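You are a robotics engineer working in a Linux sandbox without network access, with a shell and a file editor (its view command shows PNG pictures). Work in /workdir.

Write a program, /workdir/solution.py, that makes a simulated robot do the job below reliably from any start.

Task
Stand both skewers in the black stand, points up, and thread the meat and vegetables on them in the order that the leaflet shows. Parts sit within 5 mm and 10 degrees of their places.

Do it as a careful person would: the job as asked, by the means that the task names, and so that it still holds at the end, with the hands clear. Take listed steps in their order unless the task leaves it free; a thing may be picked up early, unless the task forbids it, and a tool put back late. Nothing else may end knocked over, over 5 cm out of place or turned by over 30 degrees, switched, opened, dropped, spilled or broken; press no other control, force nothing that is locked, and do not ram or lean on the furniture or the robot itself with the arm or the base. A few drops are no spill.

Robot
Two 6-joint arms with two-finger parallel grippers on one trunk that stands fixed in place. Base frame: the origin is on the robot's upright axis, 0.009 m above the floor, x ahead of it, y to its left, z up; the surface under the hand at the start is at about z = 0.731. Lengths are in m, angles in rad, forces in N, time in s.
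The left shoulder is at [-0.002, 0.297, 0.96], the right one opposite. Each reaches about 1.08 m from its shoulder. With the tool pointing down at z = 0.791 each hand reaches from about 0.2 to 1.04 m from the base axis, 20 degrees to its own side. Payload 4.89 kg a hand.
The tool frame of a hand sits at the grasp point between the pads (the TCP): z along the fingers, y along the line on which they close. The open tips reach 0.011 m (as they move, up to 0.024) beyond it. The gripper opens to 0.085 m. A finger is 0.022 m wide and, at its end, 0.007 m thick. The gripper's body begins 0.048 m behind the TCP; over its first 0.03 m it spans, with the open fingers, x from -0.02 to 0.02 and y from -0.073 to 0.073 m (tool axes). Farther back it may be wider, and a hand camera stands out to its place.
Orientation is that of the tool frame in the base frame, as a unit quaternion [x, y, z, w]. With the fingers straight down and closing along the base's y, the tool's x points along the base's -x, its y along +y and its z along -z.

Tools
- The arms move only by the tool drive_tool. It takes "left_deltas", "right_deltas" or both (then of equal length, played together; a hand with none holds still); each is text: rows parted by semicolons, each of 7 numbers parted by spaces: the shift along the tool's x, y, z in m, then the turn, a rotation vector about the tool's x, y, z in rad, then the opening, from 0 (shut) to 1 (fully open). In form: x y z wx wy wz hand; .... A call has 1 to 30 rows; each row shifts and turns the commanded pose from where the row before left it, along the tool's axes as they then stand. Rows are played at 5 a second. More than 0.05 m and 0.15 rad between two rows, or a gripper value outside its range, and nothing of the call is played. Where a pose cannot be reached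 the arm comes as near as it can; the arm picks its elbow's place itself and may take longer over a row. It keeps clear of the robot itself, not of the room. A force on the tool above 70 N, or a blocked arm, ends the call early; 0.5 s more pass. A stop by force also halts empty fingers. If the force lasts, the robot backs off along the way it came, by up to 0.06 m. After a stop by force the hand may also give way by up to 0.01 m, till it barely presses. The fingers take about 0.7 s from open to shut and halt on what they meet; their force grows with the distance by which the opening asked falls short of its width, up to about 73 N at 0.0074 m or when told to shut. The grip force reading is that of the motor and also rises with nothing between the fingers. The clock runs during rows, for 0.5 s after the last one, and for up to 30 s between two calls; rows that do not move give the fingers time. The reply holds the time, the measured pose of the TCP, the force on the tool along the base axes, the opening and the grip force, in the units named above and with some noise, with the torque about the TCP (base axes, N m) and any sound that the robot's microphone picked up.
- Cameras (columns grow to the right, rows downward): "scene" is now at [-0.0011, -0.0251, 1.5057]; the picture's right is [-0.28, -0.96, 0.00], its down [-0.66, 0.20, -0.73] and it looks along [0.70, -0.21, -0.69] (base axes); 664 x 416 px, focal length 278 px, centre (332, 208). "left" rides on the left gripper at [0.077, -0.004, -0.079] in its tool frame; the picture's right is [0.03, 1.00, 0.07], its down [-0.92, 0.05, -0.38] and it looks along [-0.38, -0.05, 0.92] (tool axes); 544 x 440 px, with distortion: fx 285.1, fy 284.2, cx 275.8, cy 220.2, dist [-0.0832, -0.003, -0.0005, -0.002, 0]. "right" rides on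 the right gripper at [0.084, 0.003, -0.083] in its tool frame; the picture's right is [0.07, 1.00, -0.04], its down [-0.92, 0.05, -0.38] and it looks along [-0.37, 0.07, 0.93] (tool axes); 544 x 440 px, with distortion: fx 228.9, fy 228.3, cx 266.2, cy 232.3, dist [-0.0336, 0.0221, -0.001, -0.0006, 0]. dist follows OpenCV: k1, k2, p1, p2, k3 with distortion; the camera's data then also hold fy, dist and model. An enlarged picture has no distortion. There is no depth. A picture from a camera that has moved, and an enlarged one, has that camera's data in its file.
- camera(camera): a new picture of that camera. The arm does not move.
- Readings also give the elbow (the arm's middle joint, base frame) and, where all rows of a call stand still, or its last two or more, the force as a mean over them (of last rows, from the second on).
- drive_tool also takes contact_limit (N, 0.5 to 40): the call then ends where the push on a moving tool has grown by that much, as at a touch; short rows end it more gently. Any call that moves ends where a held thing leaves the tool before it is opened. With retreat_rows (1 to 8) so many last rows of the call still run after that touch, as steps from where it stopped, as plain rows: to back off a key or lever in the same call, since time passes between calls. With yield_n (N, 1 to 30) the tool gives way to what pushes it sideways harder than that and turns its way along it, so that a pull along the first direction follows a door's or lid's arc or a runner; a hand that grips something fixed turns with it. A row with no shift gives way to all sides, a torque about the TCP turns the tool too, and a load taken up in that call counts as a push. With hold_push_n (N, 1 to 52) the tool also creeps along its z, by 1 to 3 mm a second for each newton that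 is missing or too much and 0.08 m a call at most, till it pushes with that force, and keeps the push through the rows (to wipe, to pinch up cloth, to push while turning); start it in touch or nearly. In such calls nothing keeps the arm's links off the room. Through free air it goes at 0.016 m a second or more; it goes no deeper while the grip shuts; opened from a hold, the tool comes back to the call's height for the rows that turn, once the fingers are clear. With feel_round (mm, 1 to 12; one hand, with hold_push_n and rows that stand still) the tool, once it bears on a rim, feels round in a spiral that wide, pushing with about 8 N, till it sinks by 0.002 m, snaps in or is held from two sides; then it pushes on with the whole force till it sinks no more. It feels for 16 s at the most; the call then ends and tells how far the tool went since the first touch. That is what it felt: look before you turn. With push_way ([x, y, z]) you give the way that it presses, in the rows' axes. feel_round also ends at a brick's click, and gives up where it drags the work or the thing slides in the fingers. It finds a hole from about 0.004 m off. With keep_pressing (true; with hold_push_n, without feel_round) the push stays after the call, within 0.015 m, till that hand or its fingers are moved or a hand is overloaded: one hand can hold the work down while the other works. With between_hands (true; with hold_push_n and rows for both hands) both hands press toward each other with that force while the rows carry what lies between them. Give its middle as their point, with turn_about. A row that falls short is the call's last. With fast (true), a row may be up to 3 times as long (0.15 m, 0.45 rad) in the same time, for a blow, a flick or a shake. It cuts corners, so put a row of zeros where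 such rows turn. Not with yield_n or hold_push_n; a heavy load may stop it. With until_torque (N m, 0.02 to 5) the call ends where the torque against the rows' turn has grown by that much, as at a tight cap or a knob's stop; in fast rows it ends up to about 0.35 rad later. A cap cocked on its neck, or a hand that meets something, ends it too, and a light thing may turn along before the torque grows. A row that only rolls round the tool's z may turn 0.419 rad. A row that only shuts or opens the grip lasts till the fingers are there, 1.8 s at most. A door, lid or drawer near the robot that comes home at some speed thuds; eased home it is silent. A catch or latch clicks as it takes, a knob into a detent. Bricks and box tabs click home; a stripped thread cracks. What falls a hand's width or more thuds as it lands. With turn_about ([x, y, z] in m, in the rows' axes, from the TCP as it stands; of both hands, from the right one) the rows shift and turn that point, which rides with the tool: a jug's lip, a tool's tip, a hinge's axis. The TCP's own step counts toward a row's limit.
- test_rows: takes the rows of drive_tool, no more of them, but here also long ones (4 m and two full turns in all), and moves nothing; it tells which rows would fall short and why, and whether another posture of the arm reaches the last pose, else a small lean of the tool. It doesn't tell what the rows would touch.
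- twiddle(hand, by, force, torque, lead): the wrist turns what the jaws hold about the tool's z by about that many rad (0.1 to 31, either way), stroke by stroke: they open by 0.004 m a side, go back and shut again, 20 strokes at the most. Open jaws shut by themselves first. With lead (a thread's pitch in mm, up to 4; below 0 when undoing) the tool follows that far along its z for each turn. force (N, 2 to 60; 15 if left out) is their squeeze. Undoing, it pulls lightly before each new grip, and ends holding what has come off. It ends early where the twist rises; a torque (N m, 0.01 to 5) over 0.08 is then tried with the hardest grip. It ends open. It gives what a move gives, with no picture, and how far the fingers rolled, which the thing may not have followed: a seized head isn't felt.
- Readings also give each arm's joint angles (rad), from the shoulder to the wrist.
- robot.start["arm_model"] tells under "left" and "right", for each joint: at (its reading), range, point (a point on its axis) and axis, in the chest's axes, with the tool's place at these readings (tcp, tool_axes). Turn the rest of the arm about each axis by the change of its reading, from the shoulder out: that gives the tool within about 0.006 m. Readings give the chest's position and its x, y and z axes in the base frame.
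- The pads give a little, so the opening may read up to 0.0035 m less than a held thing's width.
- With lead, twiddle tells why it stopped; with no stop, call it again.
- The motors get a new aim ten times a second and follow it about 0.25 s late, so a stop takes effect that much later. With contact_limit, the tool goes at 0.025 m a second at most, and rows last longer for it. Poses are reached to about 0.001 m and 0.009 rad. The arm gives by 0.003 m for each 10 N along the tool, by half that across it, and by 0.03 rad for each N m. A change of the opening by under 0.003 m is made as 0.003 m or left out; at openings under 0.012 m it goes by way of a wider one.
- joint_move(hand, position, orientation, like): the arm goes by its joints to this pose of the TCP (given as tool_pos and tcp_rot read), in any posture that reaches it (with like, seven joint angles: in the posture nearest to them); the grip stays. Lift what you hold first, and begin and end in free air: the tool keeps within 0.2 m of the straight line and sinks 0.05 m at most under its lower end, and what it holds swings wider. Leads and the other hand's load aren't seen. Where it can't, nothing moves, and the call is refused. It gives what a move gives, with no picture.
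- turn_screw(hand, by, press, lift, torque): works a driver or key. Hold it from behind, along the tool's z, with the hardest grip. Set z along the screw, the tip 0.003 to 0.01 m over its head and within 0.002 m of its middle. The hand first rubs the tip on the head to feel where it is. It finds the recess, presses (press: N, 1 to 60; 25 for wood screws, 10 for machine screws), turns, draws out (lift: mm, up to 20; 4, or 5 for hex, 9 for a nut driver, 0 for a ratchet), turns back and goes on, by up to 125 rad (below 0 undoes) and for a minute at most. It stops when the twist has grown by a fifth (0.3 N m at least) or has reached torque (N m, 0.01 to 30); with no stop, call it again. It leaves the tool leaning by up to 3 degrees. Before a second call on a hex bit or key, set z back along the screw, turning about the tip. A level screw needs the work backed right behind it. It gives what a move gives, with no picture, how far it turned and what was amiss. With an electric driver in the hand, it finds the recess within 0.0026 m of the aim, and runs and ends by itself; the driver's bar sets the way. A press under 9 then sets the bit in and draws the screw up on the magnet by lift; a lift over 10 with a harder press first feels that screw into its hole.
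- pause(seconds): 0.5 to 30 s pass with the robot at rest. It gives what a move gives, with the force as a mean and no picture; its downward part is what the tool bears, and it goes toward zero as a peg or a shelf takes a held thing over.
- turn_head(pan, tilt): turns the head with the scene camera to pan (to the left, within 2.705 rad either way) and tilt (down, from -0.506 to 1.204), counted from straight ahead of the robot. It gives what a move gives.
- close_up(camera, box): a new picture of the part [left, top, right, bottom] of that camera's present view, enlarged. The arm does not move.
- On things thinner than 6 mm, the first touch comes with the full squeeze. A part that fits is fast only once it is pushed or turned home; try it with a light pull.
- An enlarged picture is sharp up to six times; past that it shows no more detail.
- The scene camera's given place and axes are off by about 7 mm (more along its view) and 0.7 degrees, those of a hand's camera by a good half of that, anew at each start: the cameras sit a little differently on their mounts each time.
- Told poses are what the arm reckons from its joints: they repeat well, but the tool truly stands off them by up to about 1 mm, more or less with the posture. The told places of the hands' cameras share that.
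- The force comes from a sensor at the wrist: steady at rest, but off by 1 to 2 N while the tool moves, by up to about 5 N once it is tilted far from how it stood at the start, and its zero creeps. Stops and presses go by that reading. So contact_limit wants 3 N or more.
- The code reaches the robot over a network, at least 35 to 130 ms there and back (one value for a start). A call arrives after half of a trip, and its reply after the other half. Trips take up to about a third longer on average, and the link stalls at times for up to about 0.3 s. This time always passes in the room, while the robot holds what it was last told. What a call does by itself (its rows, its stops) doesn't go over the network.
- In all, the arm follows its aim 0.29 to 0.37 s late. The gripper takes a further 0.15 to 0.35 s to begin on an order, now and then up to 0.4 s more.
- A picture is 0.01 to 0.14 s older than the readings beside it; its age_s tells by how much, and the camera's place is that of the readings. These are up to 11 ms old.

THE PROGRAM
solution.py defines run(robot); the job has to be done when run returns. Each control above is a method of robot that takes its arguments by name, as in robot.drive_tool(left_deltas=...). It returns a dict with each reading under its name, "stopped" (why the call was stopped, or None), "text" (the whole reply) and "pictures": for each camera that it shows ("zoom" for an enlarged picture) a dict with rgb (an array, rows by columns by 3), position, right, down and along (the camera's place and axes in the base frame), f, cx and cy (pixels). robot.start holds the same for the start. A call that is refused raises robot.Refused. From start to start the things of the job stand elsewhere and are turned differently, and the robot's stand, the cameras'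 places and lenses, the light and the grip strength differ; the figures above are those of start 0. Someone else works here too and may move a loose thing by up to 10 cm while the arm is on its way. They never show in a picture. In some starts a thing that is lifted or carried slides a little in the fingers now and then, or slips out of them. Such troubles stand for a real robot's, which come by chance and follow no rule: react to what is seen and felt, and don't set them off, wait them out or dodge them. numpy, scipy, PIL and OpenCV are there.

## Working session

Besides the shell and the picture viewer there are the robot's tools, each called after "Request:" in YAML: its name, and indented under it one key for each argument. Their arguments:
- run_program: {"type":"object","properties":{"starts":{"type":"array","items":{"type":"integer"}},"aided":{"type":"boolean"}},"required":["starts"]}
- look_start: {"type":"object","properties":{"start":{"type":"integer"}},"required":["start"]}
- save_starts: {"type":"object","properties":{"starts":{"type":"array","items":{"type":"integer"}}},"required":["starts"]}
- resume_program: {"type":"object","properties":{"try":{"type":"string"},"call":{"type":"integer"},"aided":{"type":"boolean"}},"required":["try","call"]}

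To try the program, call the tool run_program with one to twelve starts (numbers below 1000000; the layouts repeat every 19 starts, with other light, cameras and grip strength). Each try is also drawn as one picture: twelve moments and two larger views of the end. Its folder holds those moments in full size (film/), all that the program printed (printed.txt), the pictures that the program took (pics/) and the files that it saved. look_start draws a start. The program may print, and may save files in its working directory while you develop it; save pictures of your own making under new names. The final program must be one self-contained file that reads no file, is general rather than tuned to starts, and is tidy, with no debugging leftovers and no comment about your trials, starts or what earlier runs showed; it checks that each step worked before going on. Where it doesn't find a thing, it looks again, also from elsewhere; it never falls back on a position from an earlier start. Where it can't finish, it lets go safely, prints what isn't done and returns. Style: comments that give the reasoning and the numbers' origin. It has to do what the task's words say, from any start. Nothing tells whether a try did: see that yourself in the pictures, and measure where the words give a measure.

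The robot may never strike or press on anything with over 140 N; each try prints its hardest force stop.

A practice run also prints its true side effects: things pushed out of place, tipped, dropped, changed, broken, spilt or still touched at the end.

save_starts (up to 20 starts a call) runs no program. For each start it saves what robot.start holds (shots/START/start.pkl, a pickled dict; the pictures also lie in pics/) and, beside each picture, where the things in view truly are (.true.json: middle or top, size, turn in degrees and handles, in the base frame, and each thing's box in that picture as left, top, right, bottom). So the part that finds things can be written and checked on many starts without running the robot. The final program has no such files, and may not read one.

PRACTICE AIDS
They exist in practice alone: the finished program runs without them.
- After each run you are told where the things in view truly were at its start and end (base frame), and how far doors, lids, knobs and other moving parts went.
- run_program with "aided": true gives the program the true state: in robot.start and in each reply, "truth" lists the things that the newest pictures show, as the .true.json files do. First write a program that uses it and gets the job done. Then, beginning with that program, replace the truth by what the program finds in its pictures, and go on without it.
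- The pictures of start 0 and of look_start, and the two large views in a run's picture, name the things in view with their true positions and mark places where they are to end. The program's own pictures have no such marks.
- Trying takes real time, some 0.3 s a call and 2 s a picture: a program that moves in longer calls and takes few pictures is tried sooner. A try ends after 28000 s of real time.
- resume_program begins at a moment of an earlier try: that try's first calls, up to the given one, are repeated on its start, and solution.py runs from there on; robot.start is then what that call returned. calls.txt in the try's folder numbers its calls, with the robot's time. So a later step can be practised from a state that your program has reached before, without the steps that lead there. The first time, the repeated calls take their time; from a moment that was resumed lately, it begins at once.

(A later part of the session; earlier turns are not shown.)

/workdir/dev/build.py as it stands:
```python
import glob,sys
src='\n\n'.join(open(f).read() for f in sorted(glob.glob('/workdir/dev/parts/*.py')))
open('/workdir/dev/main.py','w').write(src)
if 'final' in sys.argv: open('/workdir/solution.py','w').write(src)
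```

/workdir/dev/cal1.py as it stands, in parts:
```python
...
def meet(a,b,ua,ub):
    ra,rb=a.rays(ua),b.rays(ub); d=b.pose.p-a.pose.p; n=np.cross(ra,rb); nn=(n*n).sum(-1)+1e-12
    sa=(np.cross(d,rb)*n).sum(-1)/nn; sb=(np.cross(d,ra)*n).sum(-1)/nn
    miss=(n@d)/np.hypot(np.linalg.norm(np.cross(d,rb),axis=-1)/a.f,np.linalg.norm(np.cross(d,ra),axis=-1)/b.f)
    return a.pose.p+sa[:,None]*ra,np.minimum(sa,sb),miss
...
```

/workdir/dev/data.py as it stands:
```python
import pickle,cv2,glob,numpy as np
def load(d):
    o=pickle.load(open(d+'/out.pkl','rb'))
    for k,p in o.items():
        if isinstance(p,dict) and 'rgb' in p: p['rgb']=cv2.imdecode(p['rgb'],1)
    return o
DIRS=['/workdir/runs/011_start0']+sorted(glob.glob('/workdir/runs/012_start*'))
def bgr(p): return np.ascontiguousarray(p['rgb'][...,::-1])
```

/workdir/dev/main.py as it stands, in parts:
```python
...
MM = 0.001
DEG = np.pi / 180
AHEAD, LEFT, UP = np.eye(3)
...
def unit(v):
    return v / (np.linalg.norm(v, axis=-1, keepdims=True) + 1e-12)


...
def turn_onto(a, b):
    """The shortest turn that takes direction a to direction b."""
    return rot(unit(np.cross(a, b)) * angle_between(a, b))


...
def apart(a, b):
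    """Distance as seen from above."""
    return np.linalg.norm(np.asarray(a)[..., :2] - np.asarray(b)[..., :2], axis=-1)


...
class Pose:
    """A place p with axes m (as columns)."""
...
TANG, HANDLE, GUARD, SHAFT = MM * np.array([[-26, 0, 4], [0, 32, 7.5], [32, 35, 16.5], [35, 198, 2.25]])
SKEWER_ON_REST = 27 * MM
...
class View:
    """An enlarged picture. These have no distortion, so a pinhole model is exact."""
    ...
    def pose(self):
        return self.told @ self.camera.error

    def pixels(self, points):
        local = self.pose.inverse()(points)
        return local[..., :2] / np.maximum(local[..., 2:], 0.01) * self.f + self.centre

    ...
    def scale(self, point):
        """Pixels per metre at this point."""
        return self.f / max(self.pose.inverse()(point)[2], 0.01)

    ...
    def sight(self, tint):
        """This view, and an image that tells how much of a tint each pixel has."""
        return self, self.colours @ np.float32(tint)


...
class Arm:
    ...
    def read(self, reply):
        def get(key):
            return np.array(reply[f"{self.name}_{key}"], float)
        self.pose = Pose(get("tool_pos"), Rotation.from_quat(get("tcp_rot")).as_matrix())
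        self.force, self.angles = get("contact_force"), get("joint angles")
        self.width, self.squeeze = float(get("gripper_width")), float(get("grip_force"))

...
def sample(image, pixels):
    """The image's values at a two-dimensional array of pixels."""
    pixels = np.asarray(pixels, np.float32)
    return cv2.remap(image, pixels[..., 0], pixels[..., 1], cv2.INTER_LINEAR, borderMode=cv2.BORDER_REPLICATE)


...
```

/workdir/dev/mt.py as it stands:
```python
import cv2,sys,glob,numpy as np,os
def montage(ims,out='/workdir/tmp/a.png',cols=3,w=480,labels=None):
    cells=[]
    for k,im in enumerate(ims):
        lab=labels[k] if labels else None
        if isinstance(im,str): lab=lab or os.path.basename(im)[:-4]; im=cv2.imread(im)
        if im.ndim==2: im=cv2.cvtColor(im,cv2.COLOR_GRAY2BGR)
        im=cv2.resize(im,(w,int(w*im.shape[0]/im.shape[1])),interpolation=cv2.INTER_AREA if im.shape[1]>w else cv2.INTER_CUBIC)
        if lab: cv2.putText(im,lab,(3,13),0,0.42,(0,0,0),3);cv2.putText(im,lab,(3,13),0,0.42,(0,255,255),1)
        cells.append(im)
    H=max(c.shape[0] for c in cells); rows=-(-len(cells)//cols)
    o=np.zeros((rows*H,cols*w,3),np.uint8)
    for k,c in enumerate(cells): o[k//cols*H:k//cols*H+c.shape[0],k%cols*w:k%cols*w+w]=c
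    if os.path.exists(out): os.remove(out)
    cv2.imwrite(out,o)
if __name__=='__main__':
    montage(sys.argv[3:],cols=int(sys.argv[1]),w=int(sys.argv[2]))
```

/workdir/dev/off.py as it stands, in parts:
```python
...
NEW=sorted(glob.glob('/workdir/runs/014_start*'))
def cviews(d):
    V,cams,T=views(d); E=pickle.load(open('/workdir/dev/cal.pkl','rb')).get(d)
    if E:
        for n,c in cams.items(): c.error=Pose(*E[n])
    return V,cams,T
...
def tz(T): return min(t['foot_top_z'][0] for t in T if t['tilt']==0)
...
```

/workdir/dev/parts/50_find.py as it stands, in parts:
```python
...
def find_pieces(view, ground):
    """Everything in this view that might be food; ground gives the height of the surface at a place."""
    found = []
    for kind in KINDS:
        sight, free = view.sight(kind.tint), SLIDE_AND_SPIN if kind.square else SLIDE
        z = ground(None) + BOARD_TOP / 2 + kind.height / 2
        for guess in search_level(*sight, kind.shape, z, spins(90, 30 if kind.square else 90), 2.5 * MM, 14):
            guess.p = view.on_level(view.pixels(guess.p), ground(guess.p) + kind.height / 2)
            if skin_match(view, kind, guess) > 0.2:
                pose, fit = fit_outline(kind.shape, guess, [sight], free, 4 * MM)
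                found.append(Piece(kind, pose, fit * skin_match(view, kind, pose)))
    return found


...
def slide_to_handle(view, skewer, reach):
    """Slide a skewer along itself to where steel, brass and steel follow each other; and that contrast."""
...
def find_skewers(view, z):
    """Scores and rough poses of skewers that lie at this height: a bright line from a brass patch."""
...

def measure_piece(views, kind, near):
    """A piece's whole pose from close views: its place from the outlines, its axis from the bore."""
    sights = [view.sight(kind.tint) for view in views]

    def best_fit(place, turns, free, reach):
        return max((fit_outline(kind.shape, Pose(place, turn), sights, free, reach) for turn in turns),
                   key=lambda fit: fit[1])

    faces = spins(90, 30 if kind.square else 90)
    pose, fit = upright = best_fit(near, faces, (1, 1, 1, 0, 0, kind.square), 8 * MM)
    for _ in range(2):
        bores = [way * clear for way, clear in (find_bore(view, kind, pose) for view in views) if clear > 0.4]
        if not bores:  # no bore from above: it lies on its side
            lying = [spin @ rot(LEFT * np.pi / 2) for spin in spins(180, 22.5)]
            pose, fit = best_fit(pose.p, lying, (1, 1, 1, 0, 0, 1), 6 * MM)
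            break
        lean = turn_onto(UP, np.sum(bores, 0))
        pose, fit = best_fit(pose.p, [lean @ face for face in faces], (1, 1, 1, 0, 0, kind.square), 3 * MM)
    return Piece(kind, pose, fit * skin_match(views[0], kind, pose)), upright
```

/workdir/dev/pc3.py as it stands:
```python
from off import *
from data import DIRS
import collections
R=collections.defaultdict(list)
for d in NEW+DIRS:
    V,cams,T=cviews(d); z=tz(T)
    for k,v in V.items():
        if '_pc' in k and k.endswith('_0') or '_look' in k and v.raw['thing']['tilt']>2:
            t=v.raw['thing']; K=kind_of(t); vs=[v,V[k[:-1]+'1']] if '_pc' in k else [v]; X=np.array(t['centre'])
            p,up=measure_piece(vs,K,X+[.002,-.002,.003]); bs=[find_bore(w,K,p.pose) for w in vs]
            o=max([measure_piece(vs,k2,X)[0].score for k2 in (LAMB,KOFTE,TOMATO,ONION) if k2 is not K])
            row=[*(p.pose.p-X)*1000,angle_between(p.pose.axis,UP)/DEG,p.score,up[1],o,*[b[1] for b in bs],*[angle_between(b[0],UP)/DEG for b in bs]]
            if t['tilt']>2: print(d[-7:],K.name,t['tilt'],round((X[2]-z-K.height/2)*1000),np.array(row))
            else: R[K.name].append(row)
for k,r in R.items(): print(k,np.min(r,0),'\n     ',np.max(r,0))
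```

```bash
cd /workdir/dev; python - <<'E'
s=open('parts/50_find.py').read()
s=s.replace('''def measure_piece(views, kind, near):
    """A piece's whole pose from close views: its place from the outlines, its axis from the bore."""
    sights = [view.sight(kind.tint) for view in views]
''','''def close_sight(view, kind, place):
    """As View.sight, but with the onion's rings, glints and other gaps under 5 mm filled in."""
    size = 2 * int(2.5 * MM * view.scale(place)) + 1
    disc = cv2.getStructuringElement(cv2.MORPH_ELLIPSE, (size, size))
    return view, cv2.morphologyEx(view.sight(kind.tint)[1], cv2.MORPH_CLOSE, disc)


def measure_piece(views, kind, near):
    """A piece's whole pose from close views: its place from the outlines, its axis from the bore."""
    sights = [close_sight(view, kind, near) for view in views]
''')
s=s.replace("pose, fit = upright = best_fit","pose, fit = best_fit").replace("kind, pose)), upright","kind, pose))")
s+='''

def skewer_plane(view, skewer, reach, length):
    """The normal of the plane through the camera and a skewer, from both edges of its first length."""
    parts = [(z, radius) for low, high, radius in (TANG, HANDLE, SHAFT)
             for z in np.arange(low + 5 * MM, min(high - 3 * MM, length), 2 * MM)]
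    run, radii = np.array(parts).T
    aside = unit(np.cross(skewer.axis, view.pose.p - skewer.p))
    cell = 0.25 * MM
    half = int((reach + 10 * MM) / cell)
    strip = sample(view.colours, view.pixels(skewer(run[:, None] * UP)[:, None]
                                             + (np.arange(-half, half + 1) * cell)[:, None] * aside))
    edges = np.linalg.norm(np.gradient(cv2.GaussianBlur(strip, (7, 1), 1.2), axis=1), axis=-1)
    edges = edges / (edges + 0.04)  # so that the glint down the middle counts no more than the edges
    both = np.array([np.roll(row, shift) * np.roll(row, -shift)
                     for row, shift in zip(edges, np.rint(radii / cell).astype(int))]) ** 0.5
    ends = np.array(list(itertools.product(np.arange(-reach, reach, cell), repeat=2)))
    share = (run - run[0]) / np.ptp(run)
    columns = np.rint((ends[:, :1] * (1 - share) + ends[:, 1:] * share) / cell).astype(int) + half
    scores = both[np.arange(len(run)), columns].mean(1)
    best = ends[scores > 0.97 * scores.max()].mean(0)
    low, high = skewer(run[[0, -1], None] * UP) + best[:, None] * aside - view.pose.p
    return unit(np.cross(low, high)), float(scores.max() - np.median(scores))


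def skewer_in_planes(skewer, points, normals):
    """The skewer, moved onto the line in which two planes meet."""
    normals = np.array(normals)
    axis = unit(np.cross(*normals))
    shift = np.linalg.lstsq(normals, ((np.array(points) - skewer.p) * normals).sum(1), rcond=None)[0]
    return Pose(skewer.p + shift, turn_onto(skewer.axis, axis * np.sign(axis @ skewer.axis)) @ skewer.m)
'''
open('parts/50_find.py','w').write(s)
E
python build.py; sed -i 's/p,up=measure_piece/p=measure_piece/; s/X)\[0\].score/X).score/; s/up\[1\],//' pc3.py; python pc3.py | tail -12 | head -2; cat > sk1.py <<'E'
from off import *
for d in NEW:
    V,cams,T=cviews(d); z=tz(T); A=[]
    for q,P in sorted(find_skewers(V['tile1'],z+SKEWER_ON_REST),key=lambda a:-a[0]):
        if all(apart(P.p,a.p)>0.02 for a in A): A.append(P)
    for P in A[:2]:
        s=d[-7:]
        for n in ('right','left'):
            vs=[V[n+'_rest%d'%i] for i in (0,1)]; pl=[skewer_plane(v,P,8*MM,0.17) for v in vs]
            Q=skewer_in_planes(P,[v.pose.p for v in vs],[p[0] for p in pl]); Q,c=slide_to_handle(vs[1],Q,8*MM)
            e=min([Q(UP*0.086)-t['centre'] for t in T if 'steel' in t['name']],key=np.linalg.norm)
            s+=' | %s slope %.1f q %.2f %.2f c %.2f'%((e*1000).round(1),np.arcsin(Q.axis[2])/DEG,pl[0][1],pl[1][1],c)
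        print(s,'empty %.2f'%skewer_plane(vs[1],P+0.025*AHEAD,8*MM,0.17)[1])
A=[]
for f in glob.glob('../shots/*/start.pkl'):
    class Rb: start=pickle.load(open(f,'rb'))
    for n in ('left','right'): m=Arm(Rb,n).camera.mount.p*1000; A.append([*m,m[0]*.656+m[2]*.755])
print(np.percentile(A,[0,50,100],axis=0))
E
python sk1.py
```

```text
onion [-0.11 -1.1  -0.59  0.07  0.84  0.    0.77  0.9   0.5   0.39] 
      [0.88 1.42 0.69 2.15 0.97 0.36 0.87 0.93 3.25 2.24]
start10 | [-0.3  0.9  1.2] slope -0.5 q 0.18 0.19 c 0.79 | [ 0.5  0.4 -1.1] slope 1.2 q 0.18 0.24 c 0.78 empty 0.05
start10 | [ 0.8  1.7 -2.8] slope 0.2 q 0.20 0.24 c 0.59 | [ 1.7 -0.  -3.3] slope -0.5 q 0.23 0.27 c 0.72 empty 0.03
start12 | [-0.3 -0.8 -0.9] slope 0.1 q 0.21 0.23 c 0.75 | [-1.1  0.5 -2.6] slope -0.7 q 0.16 0.18 c 0.82 empty 0.06
start12 | [ -1.4   5.  -10. ] slope 1.5 q 0.19 0.19 c 0.77 | [ -0.6  -5.6 -13. ] slope -0.4 q 0.16 0.17 c -0.07 empty 0.02
start13 | [-0.9 -0.8  3.2] slope 0.7 q 0.18 0.16 c 0.75 | [-0.5 -8.5  5.7] slope -8.5 q 0.07 0.18 c 0.05 empty 0.02
start13 | [ 1.5  1.5 -3.2] slope -0.8 q 0.17 0.23 c 0.86 | [ 1.9 -7.6 -3.7] slope -0.5 q 0.18 0.21 c 0.84 empty 0.12
start14 | [-0.7  2.1 -1.7] slope 0.6 q 0.16 0.22 c 0.85 | [-1.8  7.8 -7.9] slope -0.6 q 0.23 0.07 c 0.57 empty 0.07
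start14 | [ 1.   4.7 -6.9] slope -0.4 q 0.15 0.20 c 0.87 | [  2.5  -3.6 -10.7] slope -0.7 q 0.14 0.14 c 0.04 empty 0.06
start15 | [ 3.6  1.8 -9.1] slope -6.3 q 0.11 0.06 c 0.83 | [-0.1 -0.2 -1.9] slope 0.5 q 0.19 0.18 c 0.96 empty 0.15
start15 | [  9.2   4.5 -31.2] slope -5.5 q 0.04 0.04 c 0.21 | [-0.3  0.6 -0.7] slope 0.4 q 0.18 0.26 c 0.95 empty 0.04
start17 | [-0.9  0.2  2.9] slope 0.4 q 0.25 0.16 c 0.51 | [ 1.5 -8.9 -1.9] slope 1.5 q 0.17 0.14 c 0.12 empty 0.03
start17 | [ 1.3  2.4 -5.4] slope -0.7 q 0.14 0.29 c 0.71 | [  3.2   1.8 -10.4] slope -2.3 q 0.13 0.20 c 0.75 empty 0.11
start28 | [0.9 0.5 1. ] slope 2.1 q 0.09 0.08 c 0.88 | [0.2 1.3 0.9] slope 0.8 q 0.20 0.16 c 0.89 empty 0.02
start28 | [0.9 0.1 0.4] slope 0.0 q 0.21 0.21 c 0.82 | [ 1.9  1.4 -7.6] slope -0.9 q 0.18 0.22 c 0.36 empty 0.05
_start6 | [-0.3 -0.7  0.8] slope 1.8 q 0.23 0.21 c 0.91 | [ 0.4 -0.1 -6.5] slope 1.7 q 0.18 0.20 c 0.90 empty 0.04
_start6 | [ 1.1  0.7 -7.6] slope -2.3 q 0.23 0.17 c 0.80 | [ 1.8 -1.1 -5.3] slope -3.1 q 0.21 0.16 c 0.81 empty 0.02
_start7 | [ 0.6 -4.8  4.5] slope 0.2 q 0.20 0.19 c 0.40 | [-3.6 10.4  3. ] slope 0.9 q 0.11 0.18 c -0.19 empty 0.04
_start7 | [ 1.6  1.6 -3.1] slope -1.2 q 0.18 0.24 c 0.82 | [ 1.4  1.4 -2.3] slope -1.1 q 0.20 0.25 c 0.84 empty 0.09
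[[ 72.88  -6.9  -84.67 -13.72]
 [ 80.97  -0.01 -81.    -7.83]
 [ 86.6    5.7  -76.69  -3.02]]
```

```bash
cd /workdir; ls dev dev/parts; wc -l dev/parts/*; cat dev/build.py
```

```text
dev:
__pycache__
build.py
cal.pkl
cal1.py
cal2.py
cal3.py
cmp.py
col.py
data.py
des.py
lf.py
lib0.py
lib1.py
main.py
mt.py
off.py
parts
pc1.py
pc2.py
pc3.py
rs.py
sk1.py
st1.py
st2.py
sv1.py
sv2.py
sv3.py
v1.py
v2.py

dev/parts:
10_geometry.py
15_things.py
20_robot.py
30_calib.py
40_fit.py
50_find.py
   85 dev/parts/10_geometry.py
   66 dev/parts/15_things.py
  172 dev/parts/20_robot.py
   62 dev/parts/30_calib.py
   92 dev/parts/40_fit.py
  170 dev/parts/50_find.py
  647 total
import glob,sys
src='\n\n'.join(open(f).read() for f in sorted(glob.glob('/workdir/dev/parts/*.py')))
open('/workdir/dev/main.py','w').write(src)
if 'final' in sys.argv: open('/workdir/solution.py','w').write(src)
```

```bash
cd /workdir; cat dev/parts/10_geometry.py dev/parts/15_things.py dev/parts/20_robot.py
```

```text
import functools
import itertools
from dataclasses import dataclass, field

import cv2
import numpy as np
from scipy.spatial.transform import Rotation

MM = 0.001
DEG = np.pi / 180
AHEAD, LEFT, UP = np.eye(3)


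# ---------------------------------------------------------------- geometry

def unit(v):
    return v / (np.linalg.norm(v, axis=-1, keepdims=True) + 1e-12)


def rot(vector):
    return Rotation.from_rotvec(vector).as_matrix()


def bearing(v):
    return np.arctan2(v[1], v[0])


def level(angle):
    """The level unit vector with this bearing."""
    return np.array([np.cos(angle), np.sin(angle), 0.0])


def angle_between(a, b):
    return np.arccos(np.clip(unit(a) @ unit(b), -1, 1))


def turn_onto(a, b):
    """The shortest turn that takes direction a to direction b."""
    return rot(unit(np.cross(a, b)) * angle_between(a, b))


def at_height(point, z):
    return np.array([point[0], point[1], z])


def apart(a, b):
    """Distance as seen from above."""
    return np.linalg.norm(np.asarray(a)[..., :2] - np.asarray(b)[..., :2], axis=-1)


@dataclass(eq=False)
class Pose:
    """A place p with axes m (as columns)."""
    p: np.ndarray
    m: np.ndarray = field(default_factory=lambda: np.eye(3))

    def __call__(self, points):
        return np.asarray(points) @ self.m.T + self.p

    def __matmul__(self, other):
        return Pose(self(other.p), self.m @ other.m)

    def __add__(self, shift):
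        return Pose(self.p + shift, self.m)

    @property
    def axis(self):
        return self.m[:, 2]

    def inverse(self):
        return Pose(-self.p @ self.m, self.m.T)


def hand_axes(heading, tilt, roll=np.pi):
    """Fingers tilted from straight down toward a heading; roll pi puts the camera on top."""
    return rot(UP * heading) @ rot(-LEFT * tilt) @ np.diag([-1.0, 1, -1]) @ rot(UP * roll)


def pose_with(axes, tool_point, place):
    """The tool pose with these axes that has its tool_point at this place."""
    return Pose(place - axes @ tool_point, axes)


class Setback(Exception):
    """A step did not work; looking again and repeating it may."""
# ---------------------------------------------------------------- the things of the job

def lump(width, height, rounding, squareness=2.0):
    """Points on a solid about z (sizes in mm) with rounded rims; squareness 2 makes it round."""
    turn, rim = np.linspace(0, 2 * np.pi, 40, endpoint=False), np.linspace(0, np.pi / 2, 7)
    ring = np.column_stack([np.cos(turn), np.sin(turn), 0 * turn])
    ring /= np.linalg.norm(ring, squareness, axis=1, keepdims=True)
    return MM * np.vstack([ring * (width / 2 - rounding * (1 - np.cos(a)))
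                           + side * UP * (height / 2 - rounding * (1 - np.sin(a))) for a in rim for side in (-1, 1)])


def slab(length, width, corner, low, high):
    """Points on a level plate with rounded corners (sizes in mm), its long side along y."""
    turn = np.linspace(0, np.pi / 2, 10)
    arc = np.column_stack([width / 2 - corner * (1 - np.cos(turn)), length / 2 - corner * (1 - np.sin(turn)), 0 * turn])
    return MM * np.vstack([arc * [x, y, 0] + UP * z for x in (-1, 1) for y in (-1, 1) for z in (low, high)])


# Weights for red, green and blue. Those of a hue sum to zero, so grey in any light gives zero.
REDNESS = np.array([1, -0.5, -0.5])
GREENNESS = np.array([-0.5, 1, -0.5])
YELLOWNESS = np.array([0.8, 0.2, -1])
DARKNESS = -np.ones(3) / 3


@dataclass(eq=False)
class Kind:
    """A kind of food. Each piece is alike above and below, with a 7 mm bore along its z."""
    name: str
    shape: np.ndarray
    tint: np.ndarray      # scaled so that the skin stands out from the table by about 1
    hue: tuple            # range of the skin's hue in degrees, red being 0
    saturation: tuple     # range of its chroma over the sum of red, green and blue
    square: bool = False

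    @property
    def height(self):
        return np.ptp(self.shape[:, 2])

    @property
    def radius(self):
        return apart(self.shape, UP).max()


ONION = Kind("onion", lump(37.8, 16, 2), REDNESS / 0.17, (-46, -3), (0.03, 0.22))
LAMB = Kind("lamb", lump(32.4, 28, 5, 4.1), REDNESS / 0.3, (-14, 15), (0.17, 0.33), square=True)
PEPPER = Kind("pepper", lump(31.3, 20, 2.7, 2.6), GREENNESS / 0.2, (68, 120), (0.1, 0.35), square=True)
TOMATO = Kind("tomato", lump(39.8, 32, 14.5), REDNESS / 0.6, (-16, 24), (0.37, 1))
AUBERGINE = Kind("aubergine", lump(45.3, 26, 1.7), DARKNESS / 0.7 + YELLOWNESS / 0.3, (-180, 180), (0, 0.13))
KOFTE = Kind("kofte", lump(41.5, 24, 9), REDNESS / 0.3, (1, 26), (0.12, 0.27))
KINDS = (ONION, LAMB, PEPPER, TOMATO, AUBERGINE, KOFTE)

# The leaflet's order from the guard up: the lamb shish on the left, the aubergine kebab on the right.
RECIPES = ((ONION, LAMB, PEPPER, LAMB, TOMATO), (AUBERGINE, KOFTE, AUBERGINE, KOFTE, TOMATO))

STAND = slab(220, 110, 41, 3, 14)
BOARDS = (slab(268.5, 178.5, 1, 9, 10), slab(198.5, 178.5, 1, 9, 10))
BOARD_TOP = 10 * MM
REST = slab(175, 100, 1, 0, 6)

# A skewer's z runs toward its point, from the shoulder on which it seats. Parts: from, to, radius.
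TANG, HANDLE, GUARD, SHAFT = MM * np.array([[-26, 0, 4], [0, 32, 7.5], [32, 35, 16.5], [35, 198, 2.25]])
SKEWER_ON_REST = 27 * MM
SOCKETS = MM * np.array([[0, 55, 36], [0, -55, 36]])  # their mouths in the stand's frame, left and right

WITHIN_REACH = ((0.5, 1.12), (-1.0, 0.6))  # x and y of the table that a tilted hand can work on
# ---------------------------------------------------------------- cameras and arms

def camera_pose(picture):
    axes = np.column_stack([picture["right"], picture["down"], picture["along"]])
    return Pose(np.array(picture["position"], float), axes)


class View:
    """An enlarged picture. These have no distortion, so a pinhole model is exact."""

    def __init__(self, camera, picture):
        self.camera = camera
        self.rgb = np.ascontiguousarray(picture["rgb"], np.uint8)
        self.told = camera_pose(picture)
        self.f = picture["f"]
        # The camera's data count from the picture's corner, arrays from a pixel's middle.
        self.centre = np.array([picture["cx"], picture["cy"]]) - 0.5

    @property
    def pose(self):
        return self.told @ self.camera.error

    def pixels(self, points):
        local = self.pose.inverse()(points)
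        return local[..., :2] / np.maximum(local[..., 2:], 0.01) * self.f + self.centre

    def rays(self, pixels):
        xy = (np.asarray(pixels, float) - self.centre) / self.f
        return unit(np.concatenate([xy, np.ones_like(xy[..., :1])], -1)) @ self.pose.m.T

    def on_level(self, pixels, z):
        eye, rays = self.pose.p, self.rays(pixels)
        return eye + rays * (z - eye[2]) / rays[..., 2:]

    def scale(self, point):
        """Pixels per metre at this point."""
        return self.f / max(self.pose.inverse()(point)[2], 0.01)

    def shows(self, pixels, margin=0):
        size = np.array(self.rgb.shape[1::-1])
        return ((pixels >= margin) & (pixels < size - 1 - margin)).all(-1)

    def colours(self):
        """The picture divided by its commonest near-grey, so that the table is about (1, 1, 1)."""
        rgb = cv2.GaussianBlur(self.rgb.astype(np.float32), (0, 0), 0.7)
        some = rgb[::4, ::4].reshape(-1, 3)
        light = some.mean(1)
        grey = (np.ptp(some, axis=1) < 0.36 * light) & (light > 0.55 * np.percentile(light, 75)) & (some.max(1) < 250)
        if grey.sum() < 200:
            return rgb / max(np.median(light), 1)
        return rgb / (np.median(some[grey] / light[grey, None], 0) * np.median(light[grey]))

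    def sight(self, tint):
        """This view, and an image that tells how much of a tint each pixel has."""
        return self, self.colours @ np.float32(tint)


class Camera:
    def __init__(self, robot, name, arm=None):
        self.robot, self.name, self.arm = robot, name, arm
        picture = robot.start["pictures"][name]
        self.size = np.array(picture["rgb"].shape[1::-1], float)
        self.f, self.centre = picture["f"], np.array([picture["cx"], picture["cy"]])
        self.mount = self.carrier().inverse() @ camera_pose(picture)
        self.error = Pose(np.zeros(3))

    def carrier(self):
        return self.arm.pose if self.arm else Pose(np.zeros(3))

    def look(self, point, radius):
        """A picture enlarged so far that it just holds a ball of this radius."""
        local = (self.carrier() @ self.mount @ self.error).inverse()(point)
        depth = max(local[2], 0.01)
        half_rows = self.f * radius * np.linalg.norm(local) / depth ** 2
        half = self.size * np.clip(half_rows / self.size[1], 1 / 12, 1 / 2)  # sharp up to 6 times
        middle = np.clip(local[:2] / depth * self.f + self.centre, half, self.size - half)
        box = [float(v) for v in (*(middle - half), *(middle + half))]
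        return View(self, self.robot.close_up(camera=self.name, box=box)["pictures"]["zoom"])


class Arm:
    # Link lengths, from the joint axes in robot.start["arm_model"].
    SIDESTEP, UPPER, FORE, CRANK, HAND = 0.134, 0.425, 0.392, 0.100, 0.242
    FULLY_OPEN = 0.085

    def __init__(self, robot, name):
        self.robot, self.name = robot, name
        self.side = 1 if name == "left" else -1
        model = robot.start["arm_model"][name]
        self.base = np.add(robot.start["chest position"], model["point"][0])
        self.ranges = np.array(model["range"])
        self.read(robot.start)
        self.aim, self.opening = self.pose, self.width
        self.camera = Camera(robot, name, self)

    def read(self, reply):
        def get(key):
            return np.array(reply[f"{self.name}_{key}"], float)
        self.pose = Pose(get("tool_pos"), Rotation.from_quat(get("tcp_rot")).as_matrix())
        self.force, self.angles = get("contact_force"), get("joint angles")
        self.width, self.squeeze = float(get("gripper_width")), float(get("grip_force"))

    def posture(self, pose):
        """Joint angles (elbow up, wrist unflipped) and the wrist's links; None if out of reach."""
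        z = pose.axis
        wrist = pose.p - self.HAND * z
        reach = apart(wrist, self.base)
        if reach < 0.2:
            return None
        swivel = bearing(wrist - self.base) + self.side * np.arcsin(self.SIDESTEP / reach)
        out = level(swivel)
        across = np.cross(UP, out)
        crank = unit(np.cross(z, across))
        bend = wrist - self.CRANK * crank
        far, high = (bend - self.base) @ out, (bend - self.base)[2]
        cosine = (far ** 2 + high ** 2 - self.UPPER ** 2 - self.FORE ** 2) / (2 * self.UPPER * self.FORE)
        if abs(cosine) > 0.97:  # a nearly straight elbow follows rows badly
            return None
        elbow = np.arccos(cosine)
        shoulder = np.arctan2(far, high) - np.arctan2(self.FORE * np.sin(elbow), self.UPPER + self.FORE * cosine)
        roll = np.arctan2(np.cross(crank, pose.m[:, 0]) @ z, -crank @ pose.m[:, 0])
        angles = np.array([-self.side * swivel, shoulder, 0.0, elbow,
                           shoulder + elbow + np.arctan2(crank[2], crank @ out),
                           np.arccos(-self.side * z @ across), self.side * roll])
        margin = np.minimum(angles - self.ranges[:, 0], self.ranges[:, 1] - angles)
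        if np.delete(margin, 2).min() < 0.03:  # the third reading is a fixed joint
            return None
        forearm_end = self.base + far * out + high * UP
        forearm = np.sin(shoulder + elbow) * out + np.cos(shoulder + elbow) * UP
        return angles, [wrist, bend, forearm_end, forearm_end - 0.2 * forearm]

    def reaches(self, *poses):
        """Whether all these poses can be had in turn without the wrist unwinding."""
        postures = [self.posture(pose) for pose in poses]
        return all(postures) and np.ptp([angles[6] for angles, _ in postures]) < 2

    def swing(self, pose):
        """Go by the joints; both ends have to be in free air."""
        posture = self.posture(pose)
        if not posture:
            raise Setback(f"out of the {self.name} arm's reach")
        try:
            reply = self.robot.joint_move(hand=self.name, position=pose.p.tolist(), like=posture[0].tolist(),
                                          orientation=Rotation.from_matrix(pose.m).as_quat().tolist())
        except self.robot.Refused as refusal:
            raise Setback(f"move refused: {refusal}") from None
        self.read(reply)
        self.aim = self.pose if reply["stopped"] else pose
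        return reply["stopped"]

    def drive(self, pose, step=0.04, rest=0, **guards):
        """Go straight in rows of at most this step, then stand for some; tells why it stopped early."""
        shift = pose.p - self.aim.p
        turn = Rotation.from_matrix(self.aim.m.T @ pose.m).as_rotvec()
        count = int(np.ceil(max(np.linalg.norm(shift) / step, np.linalg.norm(turn) / 0.12, 1)))
        grip = np.clip(self.opening / self.FULLY_OPEN, 0, 1)
        rows = [[*(shift / count @ self.aim.m @ rot(turn * i / count)), *(turn / count), grip] for i in range(count)]
        rows += [[0] * 6 + [grip]] * rest
        for first in range(0, len(rows), 30):
            text = ";".join(" ".join(f"{v:.6f}" for v in row) for row in rows[first:first + 30])
            reply = self.robot.drive_tool(**{f"{self.name}_deltas": text}, **guards)
            self.read(reply)
            if reply["stopped"]:
                self.aim = self.pose  # after a stop, rows count from where the tool stands
                return reply["stopped"]
        self.aim = pose
        return None

    def jaws(self, opening):
        self.opening = opening
        return self.drive(self.aim, rest=4)  # the gripper may begin 0.75 s late
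```

```bash
cd /workdir; cat dev/parts/30_calib.py dev/parts/40_fit.py
```

```text
# ---------------------------------------------------------------- setting the cameras right

def matched_features(views):
    """For each pair of views, the pixels at which both show the same detail."""
    sift = cv2.SIFT_create(1200, contrastThreshold=0.03, enable_precise_upscale=True)
    found = []
    for view in views:
        grey = cv2.normalize(cv2.cvtColor(view.rgb, cv2.COLOR_RGB2GRAY), None, 0, 255, cv2.NORM_MINMAX)
        keys, descriptors = sift.detectAndCompute(grey, None)
        if len(keys) > 20:
            found.append((view, np.array([key.pt for key in keys]), descriptors))
    pairs = []
    for (a, in_a, of_a), (b, in_b, of_b) in itertools.combinations(found, 2):
        links = np.array([(best.queryIdx, best.trainIdx) for best, other in cv2.BFMatcher().knnMatch(of_a, of_b, 2)
                          if best.distance < 0.8 * other.distance], int).reshape(-1, 2)
        if len(links) < 10 or np.linalg.norm(a.pose.p - b.pose.p) < 0.1:
            continue
        in_a, in_b = in_a[links[:, 0]], in_b[links[:, 1]]
        points, gaps = crossing(a, in_a, b, in_b)
        # Even as told, the cameras' rays meet within 30 mm, and they meet beyond the fingers.
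        sound = (gaps < 0.03) & (a.pose.inverse()(points)[:, 2] > 0.2) & (b.pose.inverse()(points)[:, 2] > 0.2)
        if sound.sum() >= 10:
            pairs.append((a, in_a[sound], b, in_b[sound]))
    return pairs


def crossing(a, in_a, b, in_b):
    """Where the rays of two views pass each other, and by how much they miss."""
    ray_a, ray_b, base = a.rays(in_a), b.rays(in_b), b.pose.p - a.pose.p
    normal = np.cross(ray_a, ray_b)
    along = (np.cross(base, ray_b) * normal).sum(-1) / ((normal ** 2).sum(-1) + 1e-12)
    return a.pose.p + along[..., None] * ray_a, np.abs(unit(normal) @ base)


def correct_cameras(views, pairs):
    """Shift and turn each camera on its mount so that the matched rays meet.

    The unknowns are six for each camera, and three for each view, since the tool stands
    off its told place. They are small, so the misses are linear in them.
    """
    cameras = list(dict.fromkeys(view.camera for view in views))
    doubt = np.concatenate([([7 * MM] * 3 + [0.7 * DEG] * 3) * len(cameras), [0.4 * MM] * 3 * len(views)])
    slopes, misses = [], []
    for a, in_a, b, in_b in pairs:
        ray_a, ray_b, base = a.rays(in_a), b.rays(in_b), b.pose.p - a.pose.p
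        normal, lever_a, lever_b = np.cross(ray_a, ray_b), np.cross(ray_b, base), np.cross(base, ray_a)
        pixel = np.hypot(np.linalg.norm(lever_a, axis=1) / a.f, np.linalg.norm(lever_b, axis=1) / b.f)
        slope = np.zeros((len(normal), len(doubt)))
        for view, by_shift, by_turn in ((a, -normal, np.cross(ray_a, lever_a)), (b, normal, np.cross(ray_b, lever_b))):
            own, shared = 6 * len(cameras) + 3 * views.index(view), 6 * cameras.index(view.camera)
            slope[:, shared:shared + 6] += np.hstack([by_shift @ view.pose.m, by_turn @ view.pose.m])
            slope[:, own:own + 3] = by_shift
        slopes.append(slope / pixel[:, None] * doubt)
        misses.append(normal @ base / pixel)
    slopes, misses = np.vstack(slopes), np.concatenate(misses)
    errors = np.zeros(len(doubt))
    for tolerance in np.geomspace(10, 0.4, 25):  # pixels; wrong matches fade out as it shrinks
        weighted = slopes.T / (1 + ((misses + slopes @ errors) / tolerance) ** 2) ** 2
        errors = np.linalg.solve(weighted @ slopes + np.eye(len(doubt)), -weighted @ misses)
    for camera, error in zip(cameras, (errors * doubt)[:6 * len(cameras)].reshape(-1, 6)):
        camera.error = camera.error @ Pose(error[:3], rot(error[3:]))
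    return np.abs(misses + slopes @ errors), (errors * doubt)[6 * len(cameras):]
# ---------------------------------------------------------------- fitting shapes to pictures

def sample(image, pixels):
    """The image's values at a two-dimensional array of pixels."""
    pixels = np.asarray(pixels, np.float32)
    return cv2.remap(image, pixels[..., 0], pixels[..., 1], cv2.INTER_LINEAR, borderMode=cv2.BORDER_REPLICATE)


def outline(view, points, count):
    """Evenly spread points on the outline of a convex body, and its outward normals in the picture."""
    pixels = view.pixels(points)
    hull = cv2.convexHull(pixels.astype(np.float32), returnPoints=False)[:, 0]
    hull = np.append(hull, hull[0])
    sides = np.diff(pixels[hull], axis=0)
    run = np.append(0, np.cumsum(np.linalg.norm(sides, axis=1)))
    where = np.interp(np.linspace(0, run[-1], count, endpoint=False), run, np.arange(len(hull)))
    side, part = where.astype(int), (where % 1)[:, None]
    return (1 - part) * points[hull[side]] + part * points[hull[side + 1]], unit(sides[side, ::-1] * [1, -1])


def edges_near(view, image, points, normals, reach):
    """How far out from each point the image falls most steeply, and by how much within 2 pixels."""
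    scale, pixels = view.scale(points.mean(0)), view.pixels(points)
    half = max(int(2 * reach * scale), 4)
    offsets = np.arange(-half - 2, half + 3) / 2
    profiles = sample(image, pixels[:, None] + offsets[:, None] * normals[:, None])
    falls = profiles[:, :-4] - profiles[:, 4:]
    best = np.argmax((falls * (1 - 0.5 * np.linspace(-1, 1, 2 * half + 1) ** 2))[:, 1:-1], axis=1) + 1
    before, peak, after = (falls[np.arange(len(best)), best + i] for i in (-1, 0, 1))
    fine = np.clip((after - before) / np.maximum(2 * (2 * peak - before - after), 1e-9), -1, 1)
    return (best + fine - half) / 2 / scale, np.maximum(peak, 0) * view.shows(pixels, 2)


def fit_outline(shape, pose, sights, free, reach):
    """Move a convex shape till its outline lies on the edges of the pictures.

    sights are pairs of a view and an image that is about 1 higher on the thing than around it;
    free tells which of the shifts and turns (base axes) may change; reach is how far off the
    pose may be. Gives the pose and the share of the outline that has an edge on it.
    """
    size = np.abs(shape).max()
    ways = np.diag([1, 1, 1] + [1 / size] * 3)[np.flatnonzero(free)]
    for span in [*np.geomspace(reach, 1.5 * MM, 6), 1.5 * MM]:
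        slopes, gaps, trust, slack = [], [], [], []
        for view, image in sights:
            points, normals = outline(view, pose(shape), 72)
            gap, fall = edges_near(view, image, points, normals, span)
            moved = points + MM * (ways[:, None, :3] + np.cross(ways[:, None, 3:], points - pose.p))
            scale = view.scale(pose.p)
            slopes.append(((view.pixels(moved) - view.pixels(points)) * normals).sum(-1).T / (scale * MM))
            gaps.append(gap)
            trust.append(np.clip((fall - 0.08) / 0.12, 0, 1))
            slack.append(np.full(len(gap), np.hypot(0.6 * MM, 0.6 / scale)))  # the food is a little lumpy
        slopes, gaps, trust, slack = map(np.concatenate, (slopes, gaps, trust, slack))
        step = np.zeros(len(ways))
        for tolerance in (span, span / 2, span / 3, span / 3):
            weighted = slopes.T * trust / (1 + ((gaps - slopes @ step) / tolerance) ** 2)
            step = np.linalg.solve(weighted @ slopes + 0.05 * np.eye(len(ways)), weighted @ gaps)
        move = step @ ways
        pose = Pose(pose.p + move[:3], rot(move[3:]) @ pose.m)
    return pose, float(np.mean(trust * np.exp(-0.5 * ((gaps - slopes @ step) / slack) ** 2)))


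def search_level(view, image, shape, z, turns, cell, count):
    """The likeliest poses of a convex shape at this height within reach, by the edges along its outline."""
    grid = np.stack(np.meshgrid(*(np.arange(*span, cell) for span in WITHIN_REACH), z, indexing="ij"), -1)[:, :, 0]
    seen = view.shows(view.pixels(grid))
    if seen.sum() < 100:
        return []
    crop = np.ix_(seen.any(1), seen.any(0))
    grid, seen = grid[crop], seen[crop]
    middle = grid[seen].mean(0)
    flat = sample(cv2.GaussianBlur(image, (0, 0), 0.5 * cell * view.scale(middle)), view.pixels(grid))
    falls = -np.array(np.gradient(flat)) * seen
    pad = int(3 * np.abs(shape).max() / cell) + 2
    falls = np.pad(falls / (np.hypot(*falls) + 0.04), ((0, 0), (pad, pad), (pad, pad)))  # any clear edge counts 1
    scores = np.zeros((len(turns), *seen.shape), np.float32)
    for score, turn in zip(scores, turns):
        rim = view.on_level(view.pixels(outline(view, Pose(middle, turn)(shape), 32)[0]), z) - middle
        normals = unit(np.cross(np.roll(rim, -1, 0) - np.roll(rim, 1, 0), UP))
        normals = (normals * np.sign((normals * rim).sum()) / len(rim)).astype(np.float32)
        for (i, j), normal in zip(np.clip(np.rint(rim[:, :2] / cell).astype(int) + pad, 0, 2 * pad), normals):
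            window = falls[:, i:i + seen.shape[0], j:j + seen.shape[1]]
            score += window[0] * normal[0] + window[1] * normal[1]
    best = scores.max(0)
    peaks = np.argwhere((best == cv2.dilate(best, np.ones((9, 9)))) & (best > 0.25))
    peaks = sorted(map(tuple, peaks), key=lambda peak: -best[peak])[:count]
    return [Pose(grid[i, j], turns[scores[:, i, j].argmax()]) for i, j in peaks]


def spins(period, step):
    return [rot(UP * angle * DEG) for angle in np.arange(-period / 2, period / 2, step)]
```

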